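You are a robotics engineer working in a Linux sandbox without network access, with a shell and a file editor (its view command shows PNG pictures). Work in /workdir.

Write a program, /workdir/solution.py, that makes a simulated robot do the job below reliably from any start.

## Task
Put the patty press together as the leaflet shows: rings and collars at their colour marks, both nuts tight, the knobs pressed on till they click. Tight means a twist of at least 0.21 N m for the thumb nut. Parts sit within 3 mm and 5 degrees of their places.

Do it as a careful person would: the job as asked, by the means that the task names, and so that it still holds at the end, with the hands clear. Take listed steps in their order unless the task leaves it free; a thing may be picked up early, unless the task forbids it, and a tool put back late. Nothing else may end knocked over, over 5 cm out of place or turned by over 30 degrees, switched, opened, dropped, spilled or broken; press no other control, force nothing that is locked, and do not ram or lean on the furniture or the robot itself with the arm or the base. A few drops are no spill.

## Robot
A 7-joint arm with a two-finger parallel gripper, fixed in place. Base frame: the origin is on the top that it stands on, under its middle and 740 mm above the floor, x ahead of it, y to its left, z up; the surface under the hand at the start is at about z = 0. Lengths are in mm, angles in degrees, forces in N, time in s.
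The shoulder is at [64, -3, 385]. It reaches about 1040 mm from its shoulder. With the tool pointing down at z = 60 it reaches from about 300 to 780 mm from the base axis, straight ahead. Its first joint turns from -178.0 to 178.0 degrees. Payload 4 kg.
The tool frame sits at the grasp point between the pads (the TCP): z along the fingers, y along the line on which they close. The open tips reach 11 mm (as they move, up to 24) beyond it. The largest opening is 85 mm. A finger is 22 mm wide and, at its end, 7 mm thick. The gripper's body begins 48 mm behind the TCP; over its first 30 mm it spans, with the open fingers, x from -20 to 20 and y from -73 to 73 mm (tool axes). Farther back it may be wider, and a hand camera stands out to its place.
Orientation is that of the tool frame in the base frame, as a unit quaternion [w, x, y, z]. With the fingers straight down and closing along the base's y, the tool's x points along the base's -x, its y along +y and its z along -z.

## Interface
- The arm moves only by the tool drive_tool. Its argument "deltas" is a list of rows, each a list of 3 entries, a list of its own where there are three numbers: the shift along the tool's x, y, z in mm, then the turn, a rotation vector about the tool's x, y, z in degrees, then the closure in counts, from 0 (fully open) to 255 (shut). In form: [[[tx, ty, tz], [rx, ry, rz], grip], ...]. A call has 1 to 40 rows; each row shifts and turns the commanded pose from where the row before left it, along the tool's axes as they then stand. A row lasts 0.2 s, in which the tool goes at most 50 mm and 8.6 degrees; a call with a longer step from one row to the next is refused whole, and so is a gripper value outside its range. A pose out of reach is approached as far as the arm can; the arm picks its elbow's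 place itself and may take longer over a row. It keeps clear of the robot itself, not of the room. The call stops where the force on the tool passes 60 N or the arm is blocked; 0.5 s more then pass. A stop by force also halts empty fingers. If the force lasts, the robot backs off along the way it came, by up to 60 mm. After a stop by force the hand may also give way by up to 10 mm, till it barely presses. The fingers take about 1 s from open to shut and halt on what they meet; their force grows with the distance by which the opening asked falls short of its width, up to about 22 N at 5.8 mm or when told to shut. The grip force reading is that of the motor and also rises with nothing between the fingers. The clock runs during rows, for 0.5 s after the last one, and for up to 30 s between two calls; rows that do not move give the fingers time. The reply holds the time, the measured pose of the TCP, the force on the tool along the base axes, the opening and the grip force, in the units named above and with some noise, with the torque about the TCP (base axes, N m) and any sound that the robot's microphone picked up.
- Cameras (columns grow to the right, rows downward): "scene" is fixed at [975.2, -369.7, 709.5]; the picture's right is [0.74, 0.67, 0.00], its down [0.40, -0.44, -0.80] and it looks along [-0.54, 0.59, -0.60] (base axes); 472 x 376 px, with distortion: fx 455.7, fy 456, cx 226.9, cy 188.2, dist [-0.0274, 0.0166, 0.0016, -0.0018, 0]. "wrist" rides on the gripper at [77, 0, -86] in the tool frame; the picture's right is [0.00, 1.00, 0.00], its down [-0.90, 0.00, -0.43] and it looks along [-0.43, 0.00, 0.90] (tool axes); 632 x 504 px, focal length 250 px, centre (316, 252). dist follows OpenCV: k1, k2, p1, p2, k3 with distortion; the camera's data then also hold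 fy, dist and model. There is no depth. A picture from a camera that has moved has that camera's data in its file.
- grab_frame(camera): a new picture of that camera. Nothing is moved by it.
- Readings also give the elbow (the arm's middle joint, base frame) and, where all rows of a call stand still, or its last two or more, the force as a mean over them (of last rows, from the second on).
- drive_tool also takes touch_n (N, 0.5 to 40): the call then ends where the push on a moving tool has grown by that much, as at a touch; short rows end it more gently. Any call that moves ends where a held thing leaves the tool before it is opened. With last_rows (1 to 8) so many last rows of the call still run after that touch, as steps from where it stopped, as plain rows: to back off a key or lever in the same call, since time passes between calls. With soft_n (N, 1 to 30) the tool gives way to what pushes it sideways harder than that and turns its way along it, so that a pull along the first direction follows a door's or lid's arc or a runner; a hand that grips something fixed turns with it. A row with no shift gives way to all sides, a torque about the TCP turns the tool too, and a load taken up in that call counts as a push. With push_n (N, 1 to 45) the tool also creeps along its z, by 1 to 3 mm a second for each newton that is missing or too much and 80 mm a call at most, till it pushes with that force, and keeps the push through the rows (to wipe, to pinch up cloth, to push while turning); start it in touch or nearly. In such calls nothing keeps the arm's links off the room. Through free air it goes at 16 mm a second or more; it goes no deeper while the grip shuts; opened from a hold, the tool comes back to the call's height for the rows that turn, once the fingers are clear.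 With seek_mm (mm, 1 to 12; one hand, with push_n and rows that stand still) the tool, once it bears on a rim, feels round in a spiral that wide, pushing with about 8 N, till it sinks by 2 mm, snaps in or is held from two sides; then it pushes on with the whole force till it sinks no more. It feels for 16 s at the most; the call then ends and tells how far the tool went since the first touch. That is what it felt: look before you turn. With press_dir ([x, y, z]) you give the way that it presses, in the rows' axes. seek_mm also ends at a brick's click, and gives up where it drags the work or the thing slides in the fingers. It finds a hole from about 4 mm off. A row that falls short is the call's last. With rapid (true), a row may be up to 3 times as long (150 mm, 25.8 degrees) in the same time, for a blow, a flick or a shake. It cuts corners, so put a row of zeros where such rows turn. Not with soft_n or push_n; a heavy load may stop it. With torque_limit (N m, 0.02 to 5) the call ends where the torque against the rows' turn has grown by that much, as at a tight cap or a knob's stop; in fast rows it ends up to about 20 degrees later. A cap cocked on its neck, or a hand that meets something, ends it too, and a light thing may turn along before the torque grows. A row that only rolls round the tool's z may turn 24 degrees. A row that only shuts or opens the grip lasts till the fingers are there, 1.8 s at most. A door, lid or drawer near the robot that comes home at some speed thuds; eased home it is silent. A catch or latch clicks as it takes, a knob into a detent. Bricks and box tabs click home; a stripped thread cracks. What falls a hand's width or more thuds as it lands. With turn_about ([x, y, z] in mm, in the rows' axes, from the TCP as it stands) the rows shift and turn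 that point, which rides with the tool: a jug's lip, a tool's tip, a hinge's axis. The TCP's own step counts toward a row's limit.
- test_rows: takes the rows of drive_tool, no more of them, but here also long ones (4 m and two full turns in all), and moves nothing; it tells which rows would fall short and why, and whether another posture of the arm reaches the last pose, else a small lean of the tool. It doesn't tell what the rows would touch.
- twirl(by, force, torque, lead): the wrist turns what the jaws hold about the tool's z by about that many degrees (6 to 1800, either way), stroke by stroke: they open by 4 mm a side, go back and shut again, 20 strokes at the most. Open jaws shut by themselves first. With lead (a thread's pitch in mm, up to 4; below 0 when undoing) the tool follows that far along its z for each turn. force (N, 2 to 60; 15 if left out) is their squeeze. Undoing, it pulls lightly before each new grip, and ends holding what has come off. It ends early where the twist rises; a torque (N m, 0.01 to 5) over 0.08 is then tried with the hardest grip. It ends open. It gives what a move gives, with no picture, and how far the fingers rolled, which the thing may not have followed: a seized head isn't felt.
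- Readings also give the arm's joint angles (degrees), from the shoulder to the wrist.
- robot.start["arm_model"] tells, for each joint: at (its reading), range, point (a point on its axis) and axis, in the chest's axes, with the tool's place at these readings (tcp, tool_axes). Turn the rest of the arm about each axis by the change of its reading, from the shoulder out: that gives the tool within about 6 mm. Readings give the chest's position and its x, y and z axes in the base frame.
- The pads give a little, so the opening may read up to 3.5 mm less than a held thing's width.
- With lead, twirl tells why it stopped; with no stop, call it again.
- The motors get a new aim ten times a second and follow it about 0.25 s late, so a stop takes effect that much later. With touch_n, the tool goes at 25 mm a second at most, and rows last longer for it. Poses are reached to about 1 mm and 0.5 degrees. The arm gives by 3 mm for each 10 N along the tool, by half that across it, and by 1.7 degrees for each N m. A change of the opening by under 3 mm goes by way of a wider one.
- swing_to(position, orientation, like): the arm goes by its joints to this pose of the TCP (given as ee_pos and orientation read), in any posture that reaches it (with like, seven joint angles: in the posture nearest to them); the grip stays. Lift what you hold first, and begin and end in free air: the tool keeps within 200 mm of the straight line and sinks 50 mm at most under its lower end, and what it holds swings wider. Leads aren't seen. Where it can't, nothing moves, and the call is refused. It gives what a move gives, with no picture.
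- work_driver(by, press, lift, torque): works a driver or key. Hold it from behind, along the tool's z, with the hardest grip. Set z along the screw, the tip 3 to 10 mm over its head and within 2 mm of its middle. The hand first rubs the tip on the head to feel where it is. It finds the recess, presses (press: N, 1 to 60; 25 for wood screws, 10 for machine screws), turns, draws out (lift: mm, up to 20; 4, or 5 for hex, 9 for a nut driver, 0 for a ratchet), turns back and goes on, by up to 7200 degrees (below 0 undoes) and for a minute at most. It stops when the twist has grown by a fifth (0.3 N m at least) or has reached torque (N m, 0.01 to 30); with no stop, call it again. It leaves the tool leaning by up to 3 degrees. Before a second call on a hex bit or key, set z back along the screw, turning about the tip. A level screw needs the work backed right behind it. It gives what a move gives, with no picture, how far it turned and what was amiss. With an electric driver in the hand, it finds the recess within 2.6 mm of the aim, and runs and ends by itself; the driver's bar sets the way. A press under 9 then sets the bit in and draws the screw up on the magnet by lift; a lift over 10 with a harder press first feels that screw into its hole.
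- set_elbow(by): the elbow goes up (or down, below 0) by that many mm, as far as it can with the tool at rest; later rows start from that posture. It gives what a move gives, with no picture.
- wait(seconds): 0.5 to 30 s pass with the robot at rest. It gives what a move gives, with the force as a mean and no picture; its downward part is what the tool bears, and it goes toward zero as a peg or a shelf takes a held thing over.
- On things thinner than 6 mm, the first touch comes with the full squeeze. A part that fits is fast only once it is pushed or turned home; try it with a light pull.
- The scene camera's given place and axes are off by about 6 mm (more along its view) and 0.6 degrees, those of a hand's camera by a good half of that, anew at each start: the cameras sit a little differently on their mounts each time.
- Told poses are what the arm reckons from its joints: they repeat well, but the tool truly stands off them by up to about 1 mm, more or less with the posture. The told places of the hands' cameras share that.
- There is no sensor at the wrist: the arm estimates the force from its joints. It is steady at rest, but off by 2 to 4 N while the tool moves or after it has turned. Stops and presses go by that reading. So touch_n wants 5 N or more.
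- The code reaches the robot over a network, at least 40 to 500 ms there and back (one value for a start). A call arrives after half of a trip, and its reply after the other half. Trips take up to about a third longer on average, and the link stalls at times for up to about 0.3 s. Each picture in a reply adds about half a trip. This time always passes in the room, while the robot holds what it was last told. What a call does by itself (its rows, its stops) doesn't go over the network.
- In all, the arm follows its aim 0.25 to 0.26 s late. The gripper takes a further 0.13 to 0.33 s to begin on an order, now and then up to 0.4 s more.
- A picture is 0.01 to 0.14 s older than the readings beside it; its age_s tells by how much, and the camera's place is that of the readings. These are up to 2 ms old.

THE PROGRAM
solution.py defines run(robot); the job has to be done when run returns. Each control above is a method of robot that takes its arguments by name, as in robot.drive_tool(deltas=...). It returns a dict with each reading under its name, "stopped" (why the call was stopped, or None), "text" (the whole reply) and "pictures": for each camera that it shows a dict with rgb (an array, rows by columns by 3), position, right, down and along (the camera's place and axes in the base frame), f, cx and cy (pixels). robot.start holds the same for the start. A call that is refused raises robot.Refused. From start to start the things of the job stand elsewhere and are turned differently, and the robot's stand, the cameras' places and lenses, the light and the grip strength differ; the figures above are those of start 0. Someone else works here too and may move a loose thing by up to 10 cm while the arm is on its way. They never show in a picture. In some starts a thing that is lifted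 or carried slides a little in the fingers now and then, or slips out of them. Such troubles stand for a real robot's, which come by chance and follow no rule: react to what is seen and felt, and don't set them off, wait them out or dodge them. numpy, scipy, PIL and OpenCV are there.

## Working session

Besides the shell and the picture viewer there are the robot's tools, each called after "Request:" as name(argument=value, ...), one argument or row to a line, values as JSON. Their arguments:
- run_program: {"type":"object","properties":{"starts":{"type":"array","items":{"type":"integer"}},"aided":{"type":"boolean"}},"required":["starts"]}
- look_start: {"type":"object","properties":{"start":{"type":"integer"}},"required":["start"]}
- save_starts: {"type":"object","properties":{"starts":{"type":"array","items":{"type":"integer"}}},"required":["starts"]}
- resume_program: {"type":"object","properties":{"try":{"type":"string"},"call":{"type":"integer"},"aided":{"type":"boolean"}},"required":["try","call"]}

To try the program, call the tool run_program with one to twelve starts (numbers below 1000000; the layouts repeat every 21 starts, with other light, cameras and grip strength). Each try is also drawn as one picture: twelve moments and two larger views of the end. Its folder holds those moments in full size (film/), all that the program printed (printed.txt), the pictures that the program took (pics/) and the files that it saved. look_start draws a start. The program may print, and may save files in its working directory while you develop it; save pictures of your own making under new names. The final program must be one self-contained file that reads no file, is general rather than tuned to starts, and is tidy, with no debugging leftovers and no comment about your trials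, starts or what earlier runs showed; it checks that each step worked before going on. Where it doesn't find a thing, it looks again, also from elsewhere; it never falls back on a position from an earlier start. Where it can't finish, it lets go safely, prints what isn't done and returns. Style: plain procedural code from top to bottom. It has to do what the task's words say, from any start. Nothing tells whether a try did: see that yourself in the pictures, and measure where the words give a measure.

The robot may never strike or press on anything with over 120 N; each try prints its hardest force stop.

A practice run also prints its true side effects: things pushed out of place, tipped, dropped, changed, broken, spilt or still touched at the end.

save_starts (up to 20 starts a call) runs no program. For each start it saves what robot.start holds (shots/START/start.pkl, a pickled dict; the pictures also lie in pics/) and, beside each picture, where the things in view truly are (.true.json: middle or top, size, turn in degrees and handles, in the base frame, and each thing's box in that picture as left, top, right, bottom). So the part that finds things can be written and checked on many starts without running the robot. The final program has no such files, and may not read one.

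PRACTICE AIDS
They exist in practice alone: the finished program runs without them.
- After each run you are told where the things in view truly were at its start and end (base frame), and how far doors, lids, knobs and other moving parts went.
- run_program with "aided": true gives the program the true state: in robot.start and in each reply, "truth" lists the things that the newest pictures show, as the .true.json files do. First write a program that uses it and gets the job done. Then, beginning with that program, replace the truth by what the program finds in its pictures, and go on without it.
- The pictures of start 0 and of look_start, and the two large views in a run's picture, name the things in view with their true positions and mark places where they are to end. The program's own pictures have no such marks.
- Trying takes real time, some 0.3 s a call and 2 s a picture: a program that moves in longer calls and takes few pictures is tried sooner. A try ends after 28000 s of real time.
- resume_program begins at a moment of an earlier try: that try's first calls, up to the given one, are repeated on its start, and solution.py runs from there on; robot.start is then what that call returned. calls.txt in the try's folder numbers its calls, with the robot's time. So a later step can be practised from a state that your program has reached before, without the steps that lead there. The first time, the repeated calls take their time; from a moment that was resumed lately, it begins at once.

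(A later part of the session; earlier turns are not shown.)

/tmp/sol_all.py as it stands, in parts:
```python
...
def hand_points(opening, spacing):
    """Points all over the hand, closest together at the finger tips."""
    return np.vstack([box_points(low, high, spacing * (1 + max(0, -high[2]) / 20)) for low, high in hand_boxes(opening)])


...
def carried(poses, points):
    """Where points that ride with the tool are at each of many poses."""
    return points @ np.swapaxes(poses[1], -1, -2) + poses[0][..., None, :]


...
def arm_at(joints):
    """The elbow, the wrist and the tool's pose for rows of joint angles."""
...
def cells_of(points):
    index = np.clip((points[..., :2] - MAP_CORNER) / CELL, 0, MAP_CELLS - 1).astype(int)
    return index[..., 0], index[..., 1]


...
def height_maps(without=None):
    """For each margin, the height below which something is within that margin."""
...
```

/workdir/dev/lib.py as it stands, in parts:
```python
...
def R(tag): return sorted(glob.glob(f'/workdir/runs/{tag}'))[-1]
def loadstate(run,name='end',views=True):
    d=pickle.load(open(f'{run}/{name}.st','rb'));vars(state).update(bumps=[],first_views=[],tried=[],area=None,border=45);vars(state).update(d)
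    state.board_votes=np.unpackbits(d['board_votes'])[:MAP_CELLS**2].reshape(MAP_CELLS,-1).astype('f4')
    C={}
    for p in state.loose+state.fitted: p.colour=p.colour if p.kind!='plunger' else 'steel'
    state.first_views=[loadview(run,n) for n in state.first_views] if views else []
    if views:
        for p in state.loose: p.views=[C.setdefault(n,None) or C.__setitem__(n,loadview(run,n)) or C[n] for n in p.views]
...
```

```bash
cd /workdir && cat dev/debug.py dev/lib.py dev/drop.py lg.sh mk.sh; ./lg.sh 022_start130 135 240 170
```

```text
# ======== DEV ONLY ========
import pickle as _pk, time as _time, resource as _rs, faulthandler as _fh
np.set_printoptions(precision=1, suppress=True, linewidth=200)
cv2.setNumThreads(1)
_D = dict(n=0, t=0, calls=0, truth={})
_log = open('log.txt', 'w', buffering=1)
_fh.enable(_log); _RSS = lambda: _rs.getrusage(0).ru_maxrss // 1024
def _L(*a): print(f"{_D['t']:.0f}/{_D['calls']}", *a, file=_log)
class _Robot:
    def __init__(s, r): s.r = r; s.start = r.start; s.Refused = r.Refused
    def __getattr__(s, name):
        def call(**kw):
            try: r = getattr(s.r, name)(**kw)
            except s.Refused as e: _L('  REFUSED', name, e, kw if name != 'drive_tool' else ''); raise
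            _D['calls'] += 1; _D['last'] = r; _D['t'] = r.get('time_s', _D['t'])
            for t in r.get('truth') or []: _D['truth'][(t['name'], tuple(t['centre']))] = t
            if name == 'swing_to':
                _L('  swing', np.array(r['ee_pos']).round(), np.round(r['joint angles']).astype(int), 'dq', int(np.abs(np.array(kw['like']) - r['joint angles']).max()), r['stopped'] or '', r.get('heard') or '', 'w', r['gripper_width'])
            elif name != 'grab_frame':
                _L('  ' + name[:5], np.array(r['ee_pos']), 'F', np.array(r['force']), 'w', r['gripper_width'], 'j', np.round(r['joint angles'])[[0, 6]], (r['stopped'] or '')[:70], r.get('heard') or '', r.get('fingers rolled') or '')
            return r
        return call
_look = look
def look():
    v = _look(); p = dict(_D['last']['pictures']['wrist']); p['rgb'] = cv2.imencode('.png', p['rgb'])[1]
    v.n = _D['n']; _D['n'] += 1
    _pk.dump(dict(picture=p, tool=v.tool, opening=state.opening, truth=_D['last'].get('truth'), mount=state.mount), open(f'v{v.n:03d}.pkl', 'wb'))
    _L('  look', f'rss{_RSS()}', v.n)
    return v
_begin = begin
def begin(robot): _begin(_Robot(robot))
def _dump(name):
    strip = lambda p: p and SimpleNamespace(**{k: ([v.n for v in x] if k == 'views' else x) for k, x in vars(p).items()})
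    d = {k: x for k, x in vars(state).items() if k not in ('robot',)}; d['first_views'] = [v.n for v in state.first_views]
    d['loose'] = [strip(p) for p in state.loose]; d['fitted'] = [strip(p) for p in state.fitted]; d['held'] = strip(state.held)
    d['board_votes'] = np.packbits(state.board_votes > 0); d['truth'] = _D['truth']; d['calls'] = _D['calls']
    _pk.dump(d, open(name + '.st', 'wb'))
def _wrap(name, pre=None, post=None):
    f = globals()[name]
    def g(*a, **k):
        x = pre(*a, **k) if pre else None
        r = f(*a, **k)
        if post: post(r, x, *a)
        return r
    globals()[name] = g
_tilt = lambda pose: round(float(angle_between(pose[1][:, 2], UP)), 1)
_P = lambda p: f'{p.kind} {p.pose[0]} t{_tilt(p.pose)} s{p.score:.2f}'
_E = []
def _ev(s): _E.append(f"{s}@{_D['calls']}"); _L('!!', s)
def _put(kind, colour, x): _L('== PUT', kind, colour, x, f'cpu {_time.process_time():.0f}'); _dump(f"c{_D['calls']}")
_wrap('put_in', _put)
_wrap('tighten', lambda p: (_L('== TIGHTEN'), _dump(f"c{_D['calls']}")))
_wrap('pick_up', lambda m: _L('pick', _P(m.part), f'cost {m.cost:.0f} lean', m.grip.lean, 'w', m.grip.width, 'to', m.targets[0][0], _tilt((0, m.targets[1][0]))), lambda r, x, m: r or _ev('pickfail ' + m.part.kind))
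_wrap('sight_again', lambda p: p.pose, lambda r, x, p: _L('sight', r, _P(p), 'd', p.pose[0] - x[0]))
_wrap('follow_held', lambda v: (state.held.pose, state.held.score), lambda r, x, v: (_L('held', r, _P(state.held), f'was {x[1]:.2f} d', state.held.pose[0] - x[0][0]), length(state.held.pose[0] - x[0][0]) > 1 and _ev(f'slid {state.held.kind} {state.held.pose[0] - x[0][0]}')))
_wrap('follow_base', lambda v: state.base, lambda r, x, v: (_L('base', r, 'd', state.base[0][:2] - x[0][:2], f'{turn_vector(state.base[1] @ x[1].T)[2]:.2f}'), r or _ev('nobase')))
_wrap('check_fitted', None, lambda r, x, p, *a: (_L('fitted', r, _P(p)), r or _ev('notfitted ' + p.kind)))
_wrap('insert', lambda x: _D['calls'], lambda r, x, *a: (r or _ev('insertfail'), r and _D['calls'] - x > 12 and _ev(f"retry {state.held.kind} {_D['calls'] - x}"), _L('foot', held_pose()[0], _tilt(held_pose()))))
_wrap('search', lambda *a, **k: _D['n'], lambda r, x, *a: (_L('searched', missing(), *map(_P, state.loose[-2:])), _ev(f"search{_D['n'] - x}{[k for k, _ in missing()] or ''}")))
_wrap('press_home', lambda k: 'snap' in state.heard or _ev('nosnap'))
_wrap('next_move', None, lambda r, x, *a: r or _ev('nomove'))
_wrap('set_down', None, lambda r, x, *a: _ev(f'setdown {r}'))
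_wrap('travel', None, lambda r, x, *a: r or _ev('travelfail'))
def _end(*a):
    look(); _dump('end'); print(len(state.fitted), 'fitted; cpu', round(_time.process_time()), 'rss', _RSS(), '|', '; '.join(_E)[:900])
_wrap('run', None, _end)
import glob,pickle,time,json,sys
src=''.join(open(f).read() for f in sorted(glob.glob('/workdir/src/[0-9]*.py')))
open('/tmp/sol_all.py','w').write(src)
exec(compile(src,'/tmp/sol_all.py','exec'))
from PIL import Image
np.set_printoptions(precision=2,suppress=True,linewidth=160)
CAM_AX=Rotation.from_euler('xyz',[-25.47,0,90],degrees=True).as_matrix()
state.mount=(np.array([76.6,0,-86.6]),CAM_AX)
def oldview(f):
    d=pickle.load(open(f,'rb'));v=make_view(d,(d['ee_pos'],camera_axes(d)@CAM_AX.T),d['width']);return v
def crop(view,kind,pose,size=236,margin=1.35,text='',gam=.75):
    P,_,sk=model(kind,pose,camera_of(view)[0]);u=project(view,P);c=(u.min(0)+u.max(0))/2;r=max((u.max(0)-u.min(0)).max()/2*margin,15)
    s=size/2/r;M=np.array([[s,0,size/2-s*c[0]],[0,s,size/2-s*c[1]]])
    im=(255*(cv2.warpAffine(view.smooth*STEP,M,(size,size),flags=cv2.INTER_CUBIC).clip(0,255)/255)**gam).astype('uint8')
    for q,ok in zip(u*s+M[:,2],shows(view,P)): cv2.circle(im,(int(q[0]*8),int(q[1]*8)),8,(255,0,255) if ok else (0,255,255),-1,cv2.LINE_AA,3)
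    cv2.putText(im,text,(2,12),0,.42,(0,0,0),3);cv2.putText(im,text,(2,12),0,.42,(255,255,0),1)
    return im
def sheet(ims,cols=8,out='/workdir/pics/a.png'):
    ims=list(ims)
    while len(ims)%cols: ims.append(ims[0]*0)
    Image.fromarray(np.vstack([np.hstack(ims[i:i+cols]) for i in range(0,len(ims),cols)])).save(out)

def loadview(run,n):
    d=pickle.load(open(f'{run}/v{n:03d}.pkl','rb'));p=d['picture'];p['rgb']=cv2.imdecode(p['rgb'],1)
    v=make_view(p,d['tool'],d['opening']);v.n=n;v.truth=d['truth'];return v
def R(tag): return sorted(glob.glob(f'/workdir/runs/{tag}'))[-1]
def loadstate(run,name='end',views=True):
    d=pickle.load(open(f'{run}/{name}.st','rb'));vars(state).update(bumps=[],first_views=[],tried=[],area=None,border=45);vars(state).update(d)
    state.board_votes=np.unpackbits(d['board_votes'])[:MAP_CELLS**2].reshape(MAP_CELLS,-1).astype('f4')
    C={}
    for p in state.loose+state.fitted: p.colour=p.colour if p.kind!='plunger' else 'steel'
    state.first_views=[loadview(run,n) for n in state.first_views] if views else []
    if views:
        for p in state.loose: p.views=[C.setdefault(n,None) or C.__setitem__(n,loadview(run,n)) or C[n] for n in p.views]
def allviews(run,n=999): return [loadview(run,k) for k in range(min(n,len(glob.glob(run+'/v???.pkl'))))]
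def mapim(V=()):
    H=height_maps()[2];im=cv2.applyColorMap((np.sqrt(H.clip(0,300)/300)*255).astype('uint8'),cv2.COLORMAP_TURBO)[...,::-1].copy()
    g=grid(np.arange(MAP_CELLS),np.arange(MAP_CELLS))*CELL+MAP_CORNER;o=overreach(g).reshape(H.shape);im[(o>0)&(o<3)]=200
    f=lambda p:tuple(int(i) for i in cells_of(p)[::-1])
    for v in V: cv2.line(im,f(v.tool[0]),f(camera_of(v)[0]),(255,255,255));cv2.putText(im,str(v.n),f(v.tool[0]),0,.4,(255,255,255))
    return im
TRUTH=json.load(open('/workdir/dev/truth.json'))
def truths(s):
    T={(n,tuple(c)):(n,np.array(c),t) for n,c,y,t in TRUTH[str(s%21)]}
    for t in getattr(state,'truth',{}).values(): T[(t['name'],tuple(t['centre']))]=(t['name'],np.array(t['centre']),t['tilt'])
    return list(T.values())
def nearest_truth(s,kind,pose):
    m=middle_of(kind,pose);n,c,t=min(truths(s),key=lambda e:length((e[1]-m)[:2]));return (n.split()[-1],(m-c).round(1),t) if length((c-m)[:2])<20 else None
def desc(s,p): 
    x=nearest_truth(s,p.kind,p.pose);t=angle_between(p.pose[1][:,2],UP)
    return f"{p.kind[:4]} {p.score:.2f} "+(f't{t:.0f} ' if t>.1 else '')+(f'{middle_of(p.kind,p.pose).round()}' if x is None else (f'e{length(x[1]):.1f}'+(f'(t{x[2]})' if x[2] else '') if x[0]==p.kind else 'WRONG '+x[0]))

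# ======== DEV ONLY: drops some parts on purpose, to practise recovery ========
_rng = None; _dropped = set(); _co = carry_over
def carry_over(x):
    global _rng
    _rng = _rng or np.random.default_rng(int(abs(state.mount[0]).sum() * 1e4))
    kind = state.held.kind; key = (kind, x); first = key not in _dropped; _dropped.add(key)
    way = first and _rng.random() < _PDROP.get(kind, .3) and best_put(seats(kind, x))
    if way:
        start = present_posture(); f = _rng.uniform(.3, 1)
        mid = start + (way[0] - start) * f
        pose = tuple(a[0] for a in arm_at(mid[None])[2])
        pts = to_world(pose, load_points(12.))
        if stand_gap(pts).min() > 50 and pts[:, 2].min() > 125 and travel(mid):
            d = unit((state.base[0] - state.tool[0]) * [1, 1, 0]) @ state.tool[1] * 12; g = counts_for(GRIPS[kind][0] + 14)
            r = [0, _rng.uniform(-5, 5) * (.2 if kind == 'bridge' else 1), 0]
            note(state.robot.drive_tool(deltas=[[d.tolist(), r, g]] * 5 + [[(-d).tolist(), [-a for a in r], g]] * 5 + [[[0, 0, 0], [0, 0, 0], 255]]))
            state.aim = state.tool; _ev('DROP ' + kind); return None
    return _co(x)
_PDROP = dict(bridge=.5, nut=.5, knob=.4)
#!/bin/bash
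# lg.sh run from to  (calls)
awk -F'[/ ]' -v a=$2 -v b=$3 '$2>=a && $2<=b' /workdir/runs/$1/log.txt | grep -v ' look ' | sed -E 's/ +/ /g; s/\[ /[/g; s/ \]/]/g; s/\. / /g; s/\.\]/]/g' | cut -c1-${4:-170}
#!/bin/bash
cd /workdir; cat src/[0-9]*.py dev/debug.py "$@" > solution.py; python -m pyflakes solution.py 2>/dev/null; python -m py_compile solution.py
305/135 drive [330.1 319.2 49.6] F [-1.4 0.7 1] w 54.8 j [49 13] stopped in row 9: the force on the tool changed by as much as was aske 
305/135 foot [330.4 319.1 14] 0.3
306/136 drive [329.4 318.5 50.1] F [-0.5 0.9 -0.6] w 68.4 j [49 13] 
308/137 drive [329.9 317.8 162.3] F [0.3 0.8 -1.4] w 68.4 j [48 13] 
308/138 base True d [-0.1 -0] -0.01
308/138 fitted True ring [68.5 -0.2 14] t0.0 s0.60
308/138 == PUT plunger steel -68 cpu 72
308/138 pick plunger [268.9 59.7 0] t0.0 s0.57 cost 5 lean 7 w 10 to [332.6 181.4 25] 0.0
312/139 swing [270 61 228] [16 11 0 135 0 40 2] dq 0 w 68.4
312/140 sight True plunger [268.1 60.8 0] t0.0 s0.42 d [-0.8 1.2 0]
314/141 drive [269.8 61.6 119.5] F [-0.8 1.3 1.2] w 22.0 j [16 1] 
314/142 sight True plunger [268.7 60.5 0] t0.0 s0.56 d [0.6 -0.3 0]
318/143 drive [270.5 61.8 81.9] F [0.7 -1 -0.5] w 22.0 j [17 1] 
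319/144 drive [270.4 61.7 81.9] F [1.2 -1.5 0.3] w 9.6 j [17 1] 
322/146 drive [269.7 61.2 226.8] F [-0.1 -1.8 -3.4] w 0.0 j [16 2] stopped in row 6: the held thing left the tool; the commanded pose is 
322/146 !! pickfail plunger
324/147 drive [270 61.4 226.9] F [-1 -2.4 -2.7] w 22.0 j [16 2] 
325/148 drive [270 61.4 226.9] F [-0.3 -2.6 -2.5] w 70.4 j [16 2] 
327/150 drive [282.7 23.5 226.6] F [-1.1 -0.6 -4.3] w 70.4 j [9 11] 
327/151 searched [] sleeve [597.3 -17.5 0] t0.0 s0.74 plunger [264.8 80.6 0] t0.0 s0.62
327/151 !! search0
327/151 pick plunger [88.5 403.3 8] t0.0 s0.53 cost 5 lean 0 w 10 to [332.6 181.4 25] 0.0
337/152 swing [88 403 227] [68 29 -24 109 16 46 132] dq 3 w 70.4
337/153 sight True plunger [88.6 402.9 8] t0.0 s0.68 d [0.2 -0.4 -0]
340/154 drive [89.1 403 126] F [-1.6 -1 -0.4] w 22.4 j [74 127] 
340/155 sight True plunger [89.2 404 8] t0.0 s0.62 d [0.6 1.2 -0]
343/156 drive [89.3 403.7 90.2] F [1.5 0.1 0] w 22.4 j [75 125] 
345/157 drive [89.3 403.8 90.4] F [1.3 0.2 -0.6] w 9.6 j [75 125] 
347/159 drive [89.8 403.7 227.3] F [-1.1 2.3 -2.5] w 9.6 j [68 133] 
350/160 swing [334 181 228] [31 19 -3 123 2 38 146] dq 3 w 9.6
350/161 held True plunger [0.5 0.3 82.4] t180.0 s0.61 was 0.61 d [0 0 -0]
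350/161 base True d [0 0.2] 0.06
352/162 drive [333.2 181.2 136.7] F [-0.6 -1.5 -0.6] w 9.6 j [31 144] 
352/163 base True d [0.2 0.7] -0.02
352/163 held True plunger [0.7 0.2 82.4] t180.0 s0.61 was 0.61 d [0.3 -0.2 0]
354/164 drive [333.6 182.2 132.9] F [2.2 0.5 -0.1] w 9.6 j [31 143] 
358/165 drive [334 182 108.7] F [-1.8 0.3 1.7] w 9.6 j [32 143] stopped in row 15: the force on the tool changed by as much as was ask 
358/165 foot [332.9 182.2 26.3] 0.2
359/166 drive [334 182 108.7] F [-1.9 -0.1 0.9] w 22.0 j [32 143] 
360/167 drive [334 182.2 169.4] F [-0.4 -0.4 -1.8] w 22.0 j [29 143] 
360/168 base True d [-0.3 -0.4] 0.04
360/168 fitted True plunger [-68.1 -2.2 25] t0.0 s0.69
360/168 == PUT plunger steel 0 cpu 77
360/168 pick plunger [264.8 80.6 0] t0.0 s0.62 cost 6 lean 7 w 10 to [331.6 249.5 25] 0.0
370/169 swing [266 82 227] [24 12 1 135 2 40 11] dq 0 w 22.0
370/170 sight True plunger [264.7 80.8 0] t0.0 s0.65 d [-0.2 0.2 -0]
373/171 drive [266.9 81.6 119.3] F [-1 -2.8 -2.5] w 22.0 j [24 10] 
373/172 sight True plunger [265.4 80.4 0] t0.0 s0.64 d [0.7 -0.4 -0]
376/173 drive [267.2 81.8 81.9] F [0.4 0.9 0] w 22.0 j [24 10] 
378/174 drive [267.2 81.4 81.8] F [0.7 0.5 0.2] w 10.0 j [24 10] 
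380/176 drive [266.8 81.7 226.8] F [-1 0.7 -2.7] w 10.0 j [23 11] 
383/177 swing [331 252 226] [45 26 -2 111 6 49 31] dq 1 w 10.0
383/178 held True plunger [7.3 0.1 81.4] t173.0 s0.60 was 0.60 d [-0 -0 -0]
383/178 base True d [-0.3 -0.2] -0.09
386/179 drive [331.5 251.6 136.1] F [-0.8 0.2 -0.3] w 10.0 j [46 29] 
386/180 base True d [0.1 0.4] -0.01
386/180 held True plunger [7.2 0.3 81.4] t173.0 s0.60 was 0.60 d [-0.1 0.2 -0]
387/181 drive [331.7 251.6 132.6] F [-1.7 1.3 -0.1] w 10.0 j [46 29] 
391/182 drive [331.3 252.1 106.4] F [1.1 -0.1 -1.3] w 10.0 j [46 28] stopped in row 16: the force on the tool changed by as much as was ask 
391/182 foot [331.2 249.1 24.7] 0.2
393/183 drive [331.5 252.2 106.3] F [2.2 0.9 -1] w 22.0 j [46 28] 
394/184 drive [331.6 252.4 170.4] F [3 -0.7 -1.5] w 22.0 j [45 29] 
394/185 base True d [0.2 -0.4] 0.00
394/185 fitted True plunger [-1.1 -0.4 25] t0.0 s0.69
394/185 == PUT plunger steel 68 cpu 79
394/185 pick plunger [-222 388.4 0] t0.0 s0.55 cost 11 lean 15 w 10 to [329.8 318.3 25] 0.0
398/186 swing [150 291 190] [71 31 -24 121 36 51 15] dq 0 w 22.0
401/187 swing [-219 386 226] [82 43 -61 109 52 42 -19] dq 2 w 22.0
401/188 sight True plunger [-221.3 387.8 0] t0.0 s0.81 d [0.7 -0.6 0]
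405/189 drive [-217.8 386.8 120.9] F [-1.5 -2.9 -2.1] w 22.0 j [92 -32] 
405/190 sight True plunger [-221 388.3 0] t0.0 s0.70 d [0.3 0.6 0]
408/191 drive [-218 386.6 81.5] F [3.2 1.8 1.3] w 22.0 j [96 -41] 
410/192 drive [-217.9 386.8 81.9] F [4.9 1.7 2.1] w 10.0 j [96 -41] 
412/194 drive [-217.3 386.8 227.5] F [2.9 3 -1.9] w 10.0 j [82 -17] 
415/195 swing [-70 291 214] [61 36 -59 123 28 42 5] dq 1 w 10.0
418/196 swing [330 316 228] [24 24 -24 119 1 26 36] dq 0 thud w 0.0
418/196 !! insertfail
418/196 foot [330.5 319 145.7] 0.1
419/197 drive [329 315.7 227] F [3.1 1.7 0.3] w 22.0 j [24 36] 
419/198 base True d [-0.4 0.3] 0.09
419/198 fitted False plunger [68.5 -0.2 25] t0.0 s0.23
419/198 !! notfitted plunger
422/199 drive [329 315.7 226.9] F [3 2.1 0.6] w 70.0 j [24 36] 
423/201 drive [369.1 310.1 226.9] F [3.1 0 0.6] w 70.0 j [20 41] 
423/202 searched [] sleeve [597.3 -17.5 0] t0.0 s0.74 plunger [206.2 354.5 24.1] t105.3 s0.67
423/202 !! search0
423/202 pick plunger [206.2 354.5 24.1] t105.3 s0.67 cost 50 lean 55 w 10 to [440 10 3] 0.0
434/203 swing [247 403 175] [47 34 -30 131 -69 -24 24] dq 2 w 70.0
438/204 swing [143 349 174] [83 58 -47 122 -103 -90 -1] dq 2 w 70.0
438/205 sight True plunger [206.6 354.9 25] t105.5 s0.50 d [0.4 0.3 0.9]
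441/206 drive [143.8 348.4 81.4] F [3.3 0.4 -0.1] w 21.6 j [87 -10] 
441/207 sight True plunger [206.9 354.7 25.3] t105.5 s0.58 d [0.3 -0.2 0.3]
445/208 drive [143.9 348.4 26.7] F [-0.7 -0.5 3.8] w 21.6 j [88 -15] 
447/209 drive [144.1 348.4 26.9] F [-2.4 -0.4 1.9] w 10.0 j [88 -15] 
449/211 drive [144.2 348.3 171.6] F [1.4 0 -2.9] w 10.0 j [83 -3] 
456/212 swing [-114 327 99] [75 51 -41 135 -51 -17 36] dq 3 w 10.0
462/213 swing [444 27 206] [31 52 0 91 34 82 26] dq 0 w 9.6
462/214 held True plunger [38.3 0.5 45.1] t109.3 s0.30 was 0.47 d [0.5 -0.3 -4.3]
462/214 !! slid plunger [0.5 -0.3 -4.3]
462/214 !! setdown False
462/214 !! setdown False
465/215 swing [448 25 219] [19 40 0 95 21 70 30] dq 0 w 9.6
465/216 held True plunger [35.9 0.4 38.8] t104.2 s0.34 was 0.30 d [-2.4 -0.1 -6.4]
465/216 !! slid plunger [-2.4 -0.1 -6.4]
467/217 swing [450 28 212] [21 44 0 91 23 75 28] dq 0 w 9.6
467/218 held True plunger [35.7 0.4 38.8] t104.2 s0.34 was 0.34 d [-0.1 0 0]
470/219 drive [450.3 28.3 85.5] F [-0.7 2.9 1.3] w 9.6 j [21 22] 
473/220 drive [450.1 27.9 70.9] F [0 -1 -0.3] w 9.6 j [21 22] stopped in row 11: the force on the tool changed by as much as was ask 
474/221 drive [450.1 27.9 70.8] F [1.3 -1.2 -2.1] w 22.0 j [21 22] 
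474/221 !! setdown True
476/222 drive [450.5 28.3 171.3] F [0.2 0.3 -0.3] w 22.0 j [21 26] 
478/223 drive [450.5 28.3 170.9] F [0.8 0.8 -0.4] w 69.6 j [21 26] 
480/225 drive [484.9 8.3 171.2] F [0.4 -1 0.4] w 69.6 j [18 30] 
480/226 searched [] sleeve [597.3 -17.5 0] t0.0 s0.74 plunger [458.8 43.7 0] t0.0 s0.66
480/226 !! search0
480/226 pick plunger [458.8 43.7 0] t0.0 s0.66 cost 2 lean 0 w 10 to [329.3 318.6 25] 0.0
486/227 swing [459 44 228] [5 26 -1 110 1 44 56] dq 1 w 69.6
486/228 sight True plunger [458.4 43.6 0] t0.0 s0.71 d [-0.4 -0.1 0]
488/229 drive [458 44.5 118.5] F [1 -0.5 0.9] w 22.0 j [5 55] 
488/230 sight True plunger [458.9 43.7 0] t0.0 s0.63 d [0.4 0.1 -0]
492/231 drive [458 44.3 83] F [1.1 0.6 1.4] w 22.0 j [5 55] 
493/232 drive [458 44.2 83] F [0.2 0.5 1.7] w 9.6 j [5 56] 
496/234 drive [458.9 43.8 227.6] F [-2.2 -1.5 -0.7] w 9.6 j [5 58] 
500/235 swing [329 319 228] [49 27 0 107 0 45 14] dq 0 w 9.6
500/236 held True plunger [-0.5 0.2 83] t180.0 s0.65 was 0.65 d [-0 -0.1 0]
500/236 base True d [0.2 0] -0.12
502/237 drive [329.8 318.3 137.2] F [-1.3 -1.3 -1.4] w 9.6 j [49 14] 
502/238 base True d [0.1 -0.2] -0.00
502/238 held True plunger [-0.4 0.2 83] t180.0 s0.65 was 0.65 d [0.1 -0 -0]
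504/239 drive [329.8 318.5 133.6] F [-0.8 -2.7 0.6] w 9.6 j [49 14] 
508/240 drive [329.6 317.9 107.7] F [-0.7 0.8 -1.5] w 9.6 j [49 14] stopped in row 16: the force on the tool changed by as much as was ask 
508/240 foot [329.5 317.9 24.7] 0.3
```

```bash
cd /workdir && cat dev/at.py; python dev/at.py 022_start130:185 022_start130:198 022_start130:202 022_start130:236 022_start130:243 022_start130:280 && ./lg.sh 022_start130 240 330 150 | grep -v -E 'drive|sight|held'
```

```text
# at.py RUN:CALL ... : the wrist views taken at or just before these calls
from lib import *
import re
ims=[]
for a in sys.argv[1:]:
    r,c=a.split(':');r=R(r);n=[int(l.split()[-1]) for l in open(r+'/log.txt') if ' look ' in l and int(re.match(r'\d+/(\d+)',l).group(1))<=int(c)][-1]
    im=(255*(cv2.imdecode(pickle.load(open(f'{r}/v{n:03d}.pkl','rb'))['picture']['rgb'],1)/255)**.8).astype('uint8')[20:420,116:516].copy();cv2.putText(im,f'{a} v{n}',(2,14),0,.5,(255,255,0),1);ims.append(im)
sheet(ims,min(len(ims),4))
508/240 foot [329.5 317.9 24.7] 0.3
511/243 base True d [0.1 -0.2] 0.03
511/243 fitted True plunger [68.1 -0.5 25] t0.0 s0.55
511/243 == PUT sleeve pale -120 cpu 93
511/243 pick sleeve [430.3 98.3 0] t0.0 s0.69 cost 7 lean 0 w 20 to [333 129.8 14] 0.0
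515/244 swing [430 98 207] [14 26 -1 115 0 39 46] dq 0 w 22.0
527/252 swing [332 130 206] [26 19 1 130 -1 32 58] dq 1 w 20.0
527/253 base True d [-0.2 0.5] -0.00
529/255 base True d [-0.2 0.1] 0.03
540/258 foot [333.3 130.3 14] 0.3
543/261 base True d [0.1 -0.4] 0.03
543/261 fitted True sleeve [-119.7 0.2 14] t0.0 s0.58
543/261 == PUT sleeve pale 120 cpu 95
543/261 pick sleeve [597.3 -17.5 0] t0.0 s0.74 cost 10 lean 7 w 20 to [328.3 370 14] 0.0
549/262 swing [596 -16 207] [0 40 -2 88 9 48 118] dq 2 w 32.0
574/270 swing [328 367 206] [52 31 2 107 -9 37 -132] dq 1 w 19.6
574/271 base True d [-0.2 0.1] -0.05
576/273 base True d [0.4 0.3] 0.04
588/276 foot [328.5 369.6 14] 0.1
591/279 base True d [-0.3 -0.1] -0.01
591/279 fitted True sleeve [119.3 -0.2 14] t0.0 s0.53
591/279 == PUT bridge black 0 cpu 97
591/279 pick bridge [674.9 275.1 19.7] t0.0 s0.71 cost 10 lean 0 w 32 to [330.5 250.3 72] 0.0
595/280 swing [676 275 168] [25 63 2 45 -2 72 -113] dq 2 w 31.6
610/288 swing [331 251 170] [42 30 -1 119 1 31 -133] dq 1 w 32.0
610/289 base True d [-0 0.2] 0.10
612/291 base True d [0.1 0.2] -0.02
634/296 foot [329.5 249.8 71.8] 0.5
637/299 base True d [-0 -0.4] -0.04
637/299 fitted True bridge [-0.5 0.5 72] t0.0 s0.64
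637/299 == PUT nut black -120 cpu 98
637/299 pick nut [480.8 275 8] t0.0 s0.70 cost 2 lean 0 w 29.3 to [332.9 130.3 89.6] 0.0
640/300 swing [481 275 174] [34 41 2 92 -2 47 -139] dq 1 w 43.6
652/308 swing [334 131 176] [28 24 3 131 -3 25 -129] dq 3 w 28.8
652/309 base True d [0.2 -0.7] -0.03
654/311 base True d [0.2 -0.1] 0.04
658/313 foot [332.7 130.3 89.9] 0.1
661/316 base True d [-0.2 0.3] 0.03
661/316 fitted True nut [-119.5 0.5 89.6] t0.0 s0.61
661/316 == TIGHTEN
668/317 swing [332 131 175] [25 24 0 131 1 25 -25] dq 1 w 40.8
668/318 base True d [-0.7 0.8] -0.02
668/318 fitted True nut [-120.5 -0.2 89.6] t0.0 s0.62
```

View /workdir/pics/a.png

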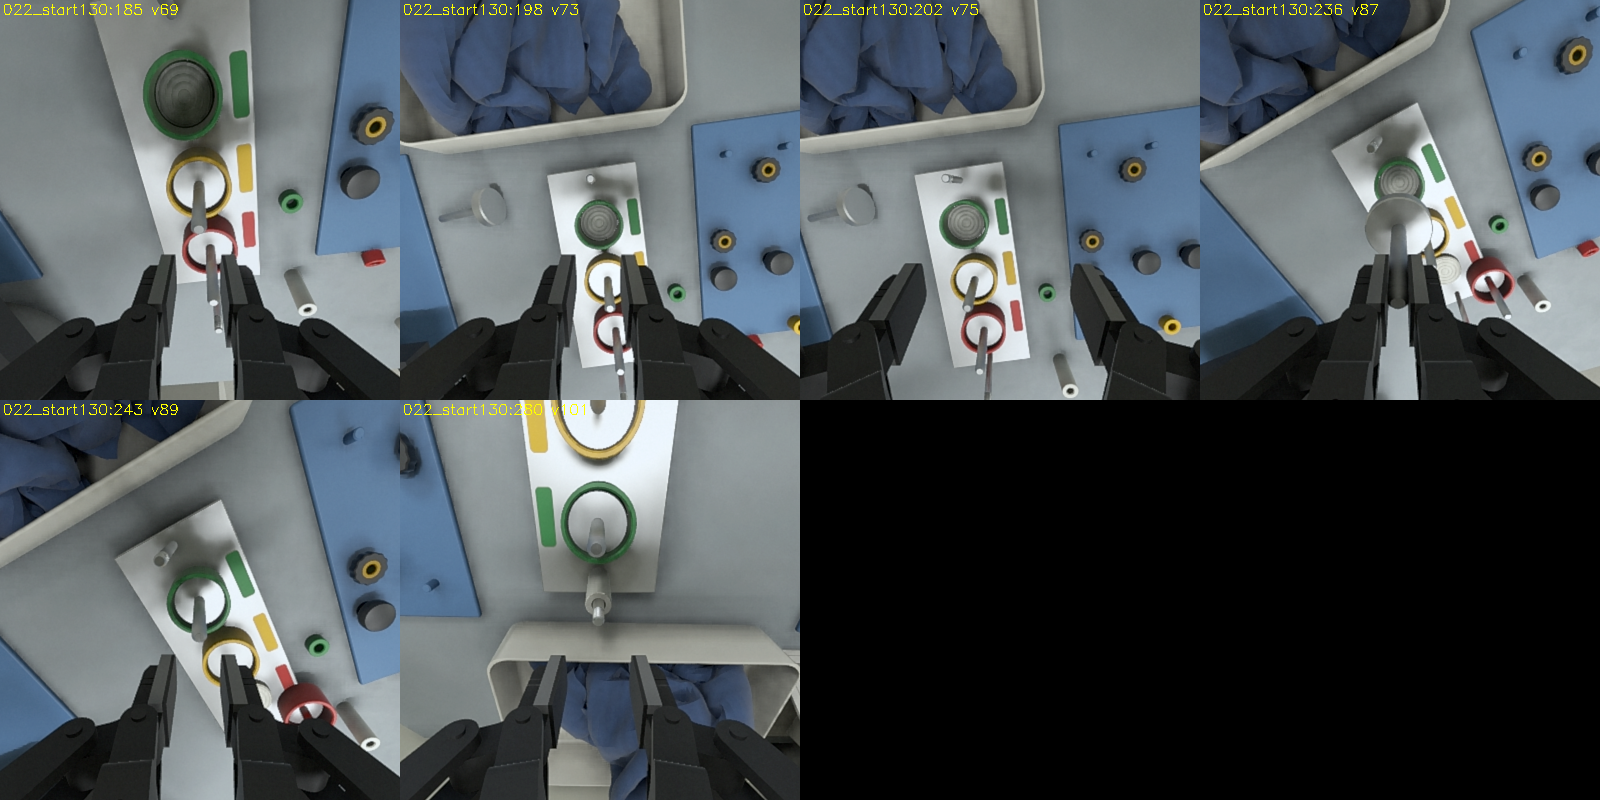

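```bash
cd /workdir/dev && cat > t25.py <<'E'
from lib import *
r=R('022_start130');loadstate(r,'c185',False)
L=[l for l in open(r+'/calls.txt')]
for l in L[200:216]: print(l[:330].rstrip())
a=np.array([75,51,-41,135,-51,-17,36.]);b=np.array([31,52,0,91,34,82,26.])
maps=height_maps()
for t in np.linspace(0,1,21):
    e,w,p=arm_at((a+(b-a)*t)[None]);pts=carried(p,hand_points(10,12.))[0]
    print(round(t,2),p[0][0].round(),p[1][0][:,2].round(2),pts[:,2].min().round(),(maps[16][cells_of(pts)]-pts[:,2]).max().round())
E
python t25.py
```

```text
201 423.4 s drive_tool
202 423.8 s grab_frame
203 434.1 s swing_to
204 438.4 s swing_to
205 438.8 s grab_frame
206 440.8 s drive_tool
207 441.1 s grab_frame
208 445.0 s drive_tool
209 446.6 s drive_tool
210 447.0 s grab_frame
211 449.2 s drive_tool
212 455.7 s swing_to
213 462.5 s swing_to
214 462.9 s grab_frame
215 465.1 s swing_to
216 465.4 s grab_frame
0.0 [-116.  333.   91.] [-0.33  0.14 -0.93] 62.0 -54.0
0.05 [-112.  347.   91.] [-0.37  0.14 -0.92] 63.0 -55.0
0.1 [-103.  360.   91.] [-0.4   0.13 -0.91] 63.0 -55.0
0.15 [-91. 370.  91.] [-0.42  0.12 -0.9 ] 63.0 -55.0
0.2 [-75. 378.  90.] [-0.44  0.1  -0.89] 62.0 -54.0
0.25 [-55. 382.  89.] [-0.45  0.08 -0.89] 60.0 -52.0
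0.3 [-31. 384.  87.] [-0.46  0.06 -0.89] 59.0 -51.0
0.35 [ -5. 381.  84.] [-0.46  0.03 -0.89] 57.0 -48.0
0.4 [ 25. 376.  82.] [-0.45 -0.01 -0.89] 54.0 -46.0
0.45 [ 58. 366.  80.] [-0.43 -0.05 -0.9 ] 52.0 -44.0
0.5 [ 93. 352.  78.] [-0.41 -0.1  -0.9 ] 50.0 -42.0
0.55 [129. 335.  78.] [-0.39 -0.15 -0.91] 49.0 -37.0
0.6 [167. 313.  79.] [-0.36 -0.21 -0.91] 50.0 -23.0
0.65 [207. 288.  82.] [-0.34 -0.27 -0.9 ] 53.0 -53.0
0.7 [246. 259.  89.] [-0.31 -0.34 -0.89] 59.0 2.0
0.75 [284. 226.  98.] [-0.28 -0.41 -0.87] 69.0 26.0
0.8 [322. 191. 111.] [-0.25 -0.48 -0.84] 82.0 38.0
0.85 [357. 152. 128.] [-0.23 -0.56 -0.8 ] 100.0 3.0
0.9 [389. 113. 150.] [-0.21 -0.63 -0.75] 123.0 -61.0
0.95 [418.  71. 176.] [-0.2  -0.7  -0.68] 150.0 -95.0
1.0 [443.  30. 205.] [-0.21 -0.77 -0.61] 174.0 -147.0
```

```bash
cd /workdir; for r in runs/022_*; do echo $r $(cat $r/printed.txt | tail -1 | cut -c1-420); done; ./lg.sh 022_start107 340 470 150 | grep -v -E 'base|searched'| head -120
```

```text
runs/022_start107 20 fitted; cpu 225 rss 337 | search8@52; pickfail collar@348; search0@353; nomove@353; search0@358; pickfail collar@363; search0@369; pickfail collar@371; pickfail collar@377; search0@382; nomove@382; setdown True@395; search0@400; nomove@400; setdown True@413; search0@418; nomove@418; setdown True@432; search0@437; nomove@437; search0@442; nomove@442; search0@447; pickfail collar@449; pickfail collar@454; search0@45
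runs/022_start121 20 fitted; cpu 141 rss 350 | search10@38; slid disc [ 0.1 -0.1 2.5]@48; pickfail plunger@168; search0@173; pickfail plunger@199; search2@208; slid plunger [-1. 0.1 6.1]@220; slid plunger [0.5 0.1 1.2]@222; slid bridge [-0. 0.1 4. ]@273; slid nut [2.2 0.1 8.1]@348; slid collar [-0.1 0.1 -2. ]@412
runs/022_start130 18 fitted; cpu 107 rss 332 | search8@35; pickfail plunger@146; search0@151; insertfail@196; notfitted plunger@198; search0@202; slid plunger [ 0.5 -0.3 -4.3]@214; setdown False@214; setdown False@214; slid plunger [-2.4 -0.1 -6.4]@216; setdown True@221; search0@226; nosnap@450
runs/022_start131 20 fitted; cpu 83 rss 305 | search4@26; pickfail disc@47; search0@52; insertfail@78; setdown True@83; search0@88; setdown True@320; search2@329
runs/022_start132 20 fitted; cpu 94 rss 339 | search8@35; slid plunger [-0. 0.2 4.9]@173; slid plunger [ 0.1 -0.1 1.2]@192; pickfail collar@375; search0@380
runs/022_start133 20 fitted; cpu 112 rss 334 | search10@39
runs/022_start134 20 fitted; cpu 77 rss 319 | search4@26; pickfail plunger@132; search0@136; slid plunger [-1.5 0.3 1.5]@182; setdown True@299; search0@304
runs/022_start135 20 fitted; cpu 95 rss 321 | search8@34; pickfail disc@75; search0@82; pickfail plunger@160; search0@166; setdown True@249; search0@254; slid bridge [-1.1 -0. 4. ]@282; slid nut [0.4 0. 3. ]@344; slid knob [ 0.5 -0.1 3.1]@456
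runs/022_start137 20 fitted; cpu 124 rss 367 | search16@51; slid bridge [ 0.1 0. -1.1]@255; setdown True@363; search0@368
runs/022_start138 20 fitted; cpu 157 rss 417 | search8@35; pickfail plunger@166; search0@171; slid plunger [ 0.4 -0.1 -1.6]@182; pickfail plunger@192; search0@196; setdown True@210; search0@215; slid bridge [ 0.6 -0. 1.3]@281
runs/022_start140 20 fitted; cpu 82 rss 335 | search8@34; setdown True@344; search0@349
runs/022_start148 20 fitted; cpu 71 rss 327 | search6@30; pickfail plunger@139; search0@144
730/340 drive [573.2 -71.2 109.9] F [-0.9 -2.3 -1.2] w 39.7 j [-38 141] 
744/341 twirl [573.3 -70.6 109.7] F [0.1 -4.2 -1.8] w 44.2 j [-37 133] the twist at the wrist rose to the torque asked for 2.0
745/342 drive [572.7 -70.6 167.5] F [0.2 -4.2 -1.8] w 44.2 j [-38 136] 
745/343 fitted True nut [119.7 -0.3 82] t0.0 s0.56
745/343 == PUT collar red -68 cpu 96
745/343 pick collar [591.4 -265.8 8] t0.0 s0.66 cost 6 lean 0 w 22 to [440.2 62.8 82] 0.0
749/344 swing [583 -212 163] [-31 51 -18 77 17 56 95] dq 0 w 44.2
751/345 swing [591 -265 174] [-26 51 1 71 -1 58 81] dq 0 w 44.2
751/346 sight True collar [591.3 -265.9 8] t0.0 s0.74 d [-0.1 -0.1 -0]
753/347 drive [591.3 -265.1 56] F [0 -1.2 -1.3] w 33.9 j [-27 81] 
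753/348 sight False collar [591.2 -264.6 8] t0.0 s0.00 d [-0.1 1.3 -0]
753/348 !! pickfail collar
755/349 drive [591.5 -265.7 168.9] F [0.9 -1.2 -1.9] w 33.9 j [-27 80] 
757/350 drive [591.5 -265.8 168.7] F [1.2 -1.3 -1.8] w 70.1 j [-27 80] 
758/352 drive [558.6 -242.1 168.8] F [1.9 -1.8 -0.1] w 70.1 j [-26 80] 
758/353 !! search0
758/353 !! nomove
773/354 swing [612 -318 190] [-25 54 0 63 13 61 77] dq 0 w 70.1
774/355 drive [611.7 -319.1 191.1] F [0.4 -2.4 -1.2] w 70.1 j [-25 77] 
776/357 drive [576.9 -298.2 188.3] F [0.6 -2.5 -0.1] w 70.1 j [-24 75] 
776/358 !! search0
776/358 pick collar [647.9 -347.7 8] t0.0 s0.72 cost 6 lean 0 w 22 to [440.2 62.8 82] 0.0
779/359 swing [648 -347 172] [-31 64 -1 41 1 74 93] dq 1 w 70.1
779/360 sight True collar [648.1 -346.8 8] t0.0 s0.64 d [0.2 0.9 0]
781/361 drive [648.2 -346.5 56.2] F [0.7 -1.1 0] w 33.9 j [-31 93] 
781/362 sight True collar [648.3 -347.9 8] t0.0 s0.65 d [0.2 -1.1 -0]
784/363 drive [651 -348.2 42.2] F [0.6 -0.3 6.6] w 34.9 j [-31 93] 
784/363 !! pickfail collar
786/364 drive [649.1 -347.7 163.2] F [2.2 -0.3 0.5] w 33.9 j [-31 93] 
786/365 drive [648.8 -347.3 168.1] F [2.7 -0.6 -0.9] w 33.9 j [-31 93] 
788/366 drive [648.9 -347.4 168.1] F [2.6 -0.4 -0.9] w 70.1 j [-31 93] 
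790/368 drive [614.5 -330.6 168.4] F [-0.3 -0.4 -0.2] w 70.1 j [-32 93] 
790/369 !! search0
790/369 pick collar [646.7 -351.3 8.8] t16.9 s0.73 cost 30 lean 15 w 22 to [440.2 62.8 82] 0.0
799/370 swing [649 -342 178] [-24 52 0 73 24 40 -9] dq 0 w 70.1
799/371 sight False collar [648 -347.1 8] t0.0 s0.69 d [1.3 4.2 -0.8]
799/371 !! pickfail collar
799/371 pick collar [648 -347.1 8] t0.0 s0.69 cost 27 lean 0 w 22 to [440.2 62.8 82] 0.0
806/372 swing [739 -288 217] [-17 59 12 47 -5 61 -98] dq 1 w 70.1
811/373 swing [652 -349 174] [-22 67 31 40 -29 79 -166] dq 1 w 70.1
811/374 sight True collar [647.9 -347.6 8] t0.0 s0.68 d [-0.1 -0.6 0]
814/375 drive [652.1 -349.8 56.2] F [-0.2 -3.7 -3] w 33.9 j [-22 -165] 
814/376 sight True collar [648 -348 8] t0.0 s0.63 d [0.1 -0.4 -0]
816/377 drive [652.5 -349.6 42.9] F [-2.1 1.1 0.8] w 33.9 j [-22 -165] stopped in row 6: the force on the tool changed by as much as was aske 
816/377 !! pickfail collar
818/378 drive [652.3 -349.8 168.5] F [-1.3 0.3 -0.4] w 33.9 j [-22 -166] 
819/379 drive [652.3 -349.9 167.6] F [-1.2 0.2 0.2] w 70.1 j [-22 -166] 
820/381 drive [671.2 -314.8 168.4] F [-1.2 -1.8 1.6] w 70.1 j [-18 -169] 
820/382 !! search0
820/382 !! nomove
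820/382 pick knob [663.5 -285.5 8] t0.0 s0.68 cost 3 lean 0 w 30.5 to [420 -110 3] 0.0
842/383 swing [664 -285 179] [-21 61 12 47 -11 72 -158] dq 1 w 70.1
842/384 sight True knob [664.3 -286.2 8] t0.0 s0.69 d [0.8 -0.7 -0]
844/385 drive [665.2 -286.4 67.7] F [-0.7 -1.6 1] w 42.9 j [-21 -157] 
844/386 sight True knob [664.4 -285.3 8] t0.0 s0.64 d [0.1 0.9 0]
847/387 drive [664.8 -285.7 42.5] F [1.8 1.4 0.4] w 42.9 j [-21 -158] 
849/388 drive [664.9 -285.8 42.8] F [0.9 1.4 0.1] w 30.1 j [-21 -158] 
851/390 drive [664.1 -285.5 179.8] F [0.9 2.1 0.8] w 30.1 j [-21 -159] 
855/391 swing [420 -110 180] [-17 29 0 118 1 34 -119] dq 0 w 30.1
855/392 held True knob [0.3 0.1 34.8] t180.0 s0.56 was 0.56 d [0.2 -0.1 -0]
857/393 drive [420 -109.9 52.6] F [0.6 3.8 3.1] w 30.1 j [-17 -116] 
860/394 drive [420 -109.4 34.9] F [-0.4 0.1 -0.5] w 30.1 j [-17 -116] stopped in row 13: the force on the tool changed by as much as was ask 
862/395 drive [419.9 -109.4 34.8] F [-0.7 0 -0.8] w 42.9 j [-17 -116] 
862/395 !! setdown True
864/396 drive [420 -109.9 167.2] F [0.5 -0.4 -2.3] w 42.9 j [-16 -116] 
865/397 drive [419.9 -110.1 167.6] F [0.8 -0.4 -2.6] w 70.1 j [-16 -116] 
866/399 drive [448.3 -138.4 167.7] F [-0.7 -0.6 -0.9] w 70.1 j [-19 -113] 
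866/400 !! search0
866/400 !! nomove
866/400 pick collar [584.3 -326.7 8] t0.0 s0.68 cost 13 lean 15 w 22 to [380 -210 3] 0.0
892/401 swing [589 -325 173] [-27 64 -1 45 11 82 -138] dq 1 w 70.1
892/402 sight True collar [585.5 -327.1 8] t0.0 s0.72 d [1.2 -0.4 -0]
894/403 drive [590.9 -325.4 58.9] F [0.1 0.1 -0.8] w 33.9 j [-26 -140] 
894/404 sight True collar [585.9 -327.4 8] t0.0 s0.68 d [0.4 -0.2 0]
896/405 drive [590.2 -326.5 35.5] F [-1.2 -0.6 0.3] w 33.9 j [-27 -140] 
898/406 drive [590.7 -325.9 36.1] F [-1.6 -0.9 0.1] w 21.8 j [-27 -140] 
900/408 drive [590.5 -325.6 173.6] F [-0.9 -1.9 -1.2] w 21.8 j [-27 -138] 
903/409 swing [386 -210 173] [-16 39 18 103 -4 52 -146] dq 1 w 21.8
903/410 held True collar [-1.4 0.1 28.4] t165.0 s0.65 was 0.65 d [0 -0.1 0]
906/411 drive [386.2 -210.2 45.6] F [-1.6 -0.5 -1.9] w 21.8 j [-17 -144] 
909/412 drive [386.4 -210.6 28.3] F [2.5 -0.8 0.7] w 21.8 j [-18 -145] stopped in row 12: the force on the tool changed by as much as was ask 
910/413 drive [386.2 -210.6 28.3] F [2.5 -0.6 0.6] w 33.6 j [-18 -145] 
910/413 !! setdown True
912/414 drive [386.1 -210.1 170.7] F [0.8 0 -0.3] w 33.6 j [-15 -146] 
914/415 drive [386.1 -210.1 170.6] F [1.1 -0.3 -0.1] w 69.4 j [-15 -146] 
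915/417 drive [385.9 -169.8 170.3] F [1.6 -1.5 1.5] w 69.4 j [-10 -150] 
915/418 !! search0
915/418 !! nomove
915/418 pick knob [626.8 -216.2 8] t0.0 s0.70 cost 14 lean 0 w 30.5 to [350 -40 3] 0.0
938/419 swing [626 -216 180] [-22 52 -1 67 1 61 -78] dq 1 w 69.4
938/420 sight True knob [627.4 -216.2 8] t0.0 s0.68 d [0.6 0 0]
941/421 drive [627.9 -216.6 67] F [1.9 1.5 2.7] w 42.9 j [-21 -78] 
941/422 sight True knob [627.5 -216.6 8] t0.0 s0.59 d [0.1 -0.4 -0]
943/423 drive [627.5 -216.7 41.9] F [0.5 -0.5 0.4] w 42.9 j [-21 -77] 
945/424 drive [627.6 -216.4 42.6] F [1 -0.3 1.1] w 30.7 j [-21 -77] 
947/426 drive [627 -216.6 179.1] F [-0.7 -1.6 -1.6] w 30.7 j [-21 -77] 
950/427 swing [195 297 166] [36 35 -25 120 3 37 -74] dq 1 w 30.7
953/428 swing [130 370 180] [66 30 -17 117 15 34 -93] dq 2 w 30.7
953/429 held True knob [-0.1 0.2 34.6] t180.0 s0.56 was 0.56 d [0 0.1 -0]
955/430 drive [129.9 369.8 53.4] F [0.8 0.2 0.9] w 30.7 j [74 -101] 
958/431 drive [130.1 369.7 34.6] F [-1.3 0.2 1.4] w 30.7 j [76 -101] stopped in row 13: the force on the tool changed by as much as was ask 
960/432 drive [130 369.7 34.6] F [-1.3 0.4 0.5] w 42.2 j [76 -101] 
960/432 !! setdown True
961/433 drive [130.5 369.7 167] F [-0.3 -1 -2.1] w 42.2 j [68 -94] 
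963/434 drive [130.5 369.6 166.8] F [-0.4 -1 -1.7] w 69.4 j [68 -94] 
964/436 drive [130.4 329.7 166.8] F [-0.9 1 -1.2] w 69.4 j [65 -96] 
964/437 !! search0
964/437 !! nomove
988/438 swing [567 -266 211] [-1 37 33 109 -45 15 -30] dq 1 w 69.4
988/439 drive [566.9 -266.2 210.6] F [-0.5 -2.2 -0.9] w 69.4 j [-1 -31] 
990/441 drive [604.4 -267.6 225.6] F [-0.8 -1 -0.8] w 69.4 j [4 -37] 
990/442 !! search0
990/442 !! nomove
1004/443 swing [588 -276 222] [-4 39 32 97 -27 28 -37] dq 0 w 69.4
1005/444 drive [587.8 -275.4 221.3] F [-1 -0.2 -2.1] w 69.4 j [-4 -37] 
1006/446 drive [625.7 -270.2 231.4] F [-2.2 0.2 -0.1] w 69.4 j [-1 -41] 
1006/447 !! search0
1006/447 pick collar [651.1 -349.5 9.6] t12.5 s0.80 cost 16 lean 0 w 22 to [440.2 62.8 82] 0.0
1020/448 swing [647 -346 175] [-41 57 -24 64 28 52 157] dq 1 w 69.4
1020/449 sight False collar [649 -347.9 8] t0.0 s0.71 d [-2.1 1.6 -1.6]
```

```bash
cd /workdir && python dev/at.py 022_start107:353 022_start107:360 022_start107:362 022_start107:376 022_start107:453 022_start107:464 022_start131:70 022_start131:78; ./lg.sh 022_start107 449 468 150 | grep -v -E 'base|searched';  ./lg.sh 022_start131 68 84 150 
```

```text
1020/449 sight False collar [649 -347.9 8] t0.0 s0.71 d [-2.1 1.6 -1.6]
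1020/449 !! pickfail collar
1020/449 pick collar [649 -347.9 8] t0.0 s0.71 cost 15 lean 0 w 22 to [440.2 62.8 82] 0.0
1024/450 swing [649 -348 174] [-37 67 -23 39 22 77 166] dq 1 w 69.4
1024/451 sight True collar [649 -348 8] t0.0 s0.68 d [0 -0.1 -0]
1026/452 drive [649.4 -348 56.7] F [-0.5 -2.2 -0.6] w 34.6 j [-37 165] 
1026/453 sight True collar [649.1 -348.2 8] t0.0 s0.63 d [0.1 -0.2 -0]
1029/454 drive [649.6 -348.4 43] F [-3.1 -1.2 1.6] w 34.6 j [-37 165] stopped in row 6: the force on the tool changed by as much as was aske 
1029/454 !! pickfail collar
1030/455 drive [649.1 -347.4 168.3] F [-1.2 0.6 -1] w 34.6 j [-37 166] 
1032/456 drive [649.2 -347.6 168.5] F [-1.2 0.5 -0.6] w 70.4 j [-37 166] 
1033/458 drive [672.7 -316.6 168.3] F [-2.3 0 0.1] w 70.4 j [-33 163] 
1033/459 !! search0
1033/459 pick collar [649.8 -348.8 8] t0.0 s0.70 cost 45 lean 0 w 22 to [440.2 62.8 82] 0.0
1040/460 swing [649 -349 173] [-31 65 -2 40 2 75 84] dq 2 w 70.4
1040/461 sight True collar [649.5 -348.4 8] t0.0 s0.62 d [-0.2 0.4 -0]
1043/462 drive [649.8 -348.2 56.8] F [-1.2 3.8 3] w 34.6 j [-31 85] 
1043/463 sight True collar [650 -348.7 8] t0.0 s0.61 d [0.5 -0.3 -0]
1045/464 drive [649.8 -348.8 36.5] F [1 -0.8 -0.1] w 34.6 j [-31 85] 
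1046/465 drive [650 -348.9 37] F [0.6 -0.8 0] w 21.1 j [-31 85] 
1048/467 drive [649.6 -348.3 173.7] F [-0.1 -1.6 -1.9] w 21.1 j [-31 85] 
1052/468 swing [440 62 175] [7 30 -3 116 2 33 133] dq 2 w 21.1
135/68 drive [335.9 355.3 167.3] F [-1 0.5 -2.5] w 58.4 j [48 -18] 
135/69 base True d [-0.1 0.2] -0.15
135/69 fitted True disc [-0.1 0.1 14] t0.0 s0.60
135/69 == PUT disc pale 68 cpu 46
135/69 pick disc [52.1 230.4 8] t0.0 s0.76 cost 27 lean 15 w 46 to [403.9 354.5 14] 0.0
140/70 swing [52 262 170] [77 31 -19 124 13 42 -15] dq 0 w 58.4
140/71 sight True disc [52.5 230.3 8] t0.0 s0.77 d [0.4 -0.1 0]
142/72 drive [52.1 262.6 53] F [-0.8 2.5 1.4] w 58.4 j [84 -21] 
142/73 sight True disc [52.4 230.4 8] t0.0 s0.69 d [-0.1 0.1 0]
145/74 drive [51.9 234.9 32.9] F [1.6 -1.4 -2.1] w 58.1 j [86 -22] 
147/75 drive [52.4 235.5 33.2] F [1.3 -1.7 -1.6] w 46.5 j [86 -22] 
149/77 drive [52.3 263 48.3] F [-0.1 -4 -5.4] w 46.5 j [84 -21] 
150/78 drive [51.5 262.3 170.2] F [1.4 -2.7 -3.9] w 46.5 j [77 -15] 
150/78 !! insertfail
150/78 foot [51.8 257.2 145] 0.2
153/79 swing [241 225 170] [55 31 -1 121 8 42 12] dq 1 w 46.5
153/80 held True disc [1.5 0.3 25.7] t165.0 s0.68 was 0.68 d [-0.2 0.1 0]
155/81 drive [241 225 43.2] F [1 -2.8 -2.4] w 46.5 j [57 9] 
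158/82 drive [241 225.1 25.3] F [-0.1 0.8 1] w 46.5 j [57 8] stopped in row 12: the force on the tool changed by as much as was ask 
159/83 drive [241 225.1 25.3] F [-0.1 0.6 0.4] w 57.8 j [57 8] 
159/83 !! setdown True
161/84 drive [240.8 224.6 167.8] F [0.4 0.7 -1.2] w 57.8 j [54 11] 
```

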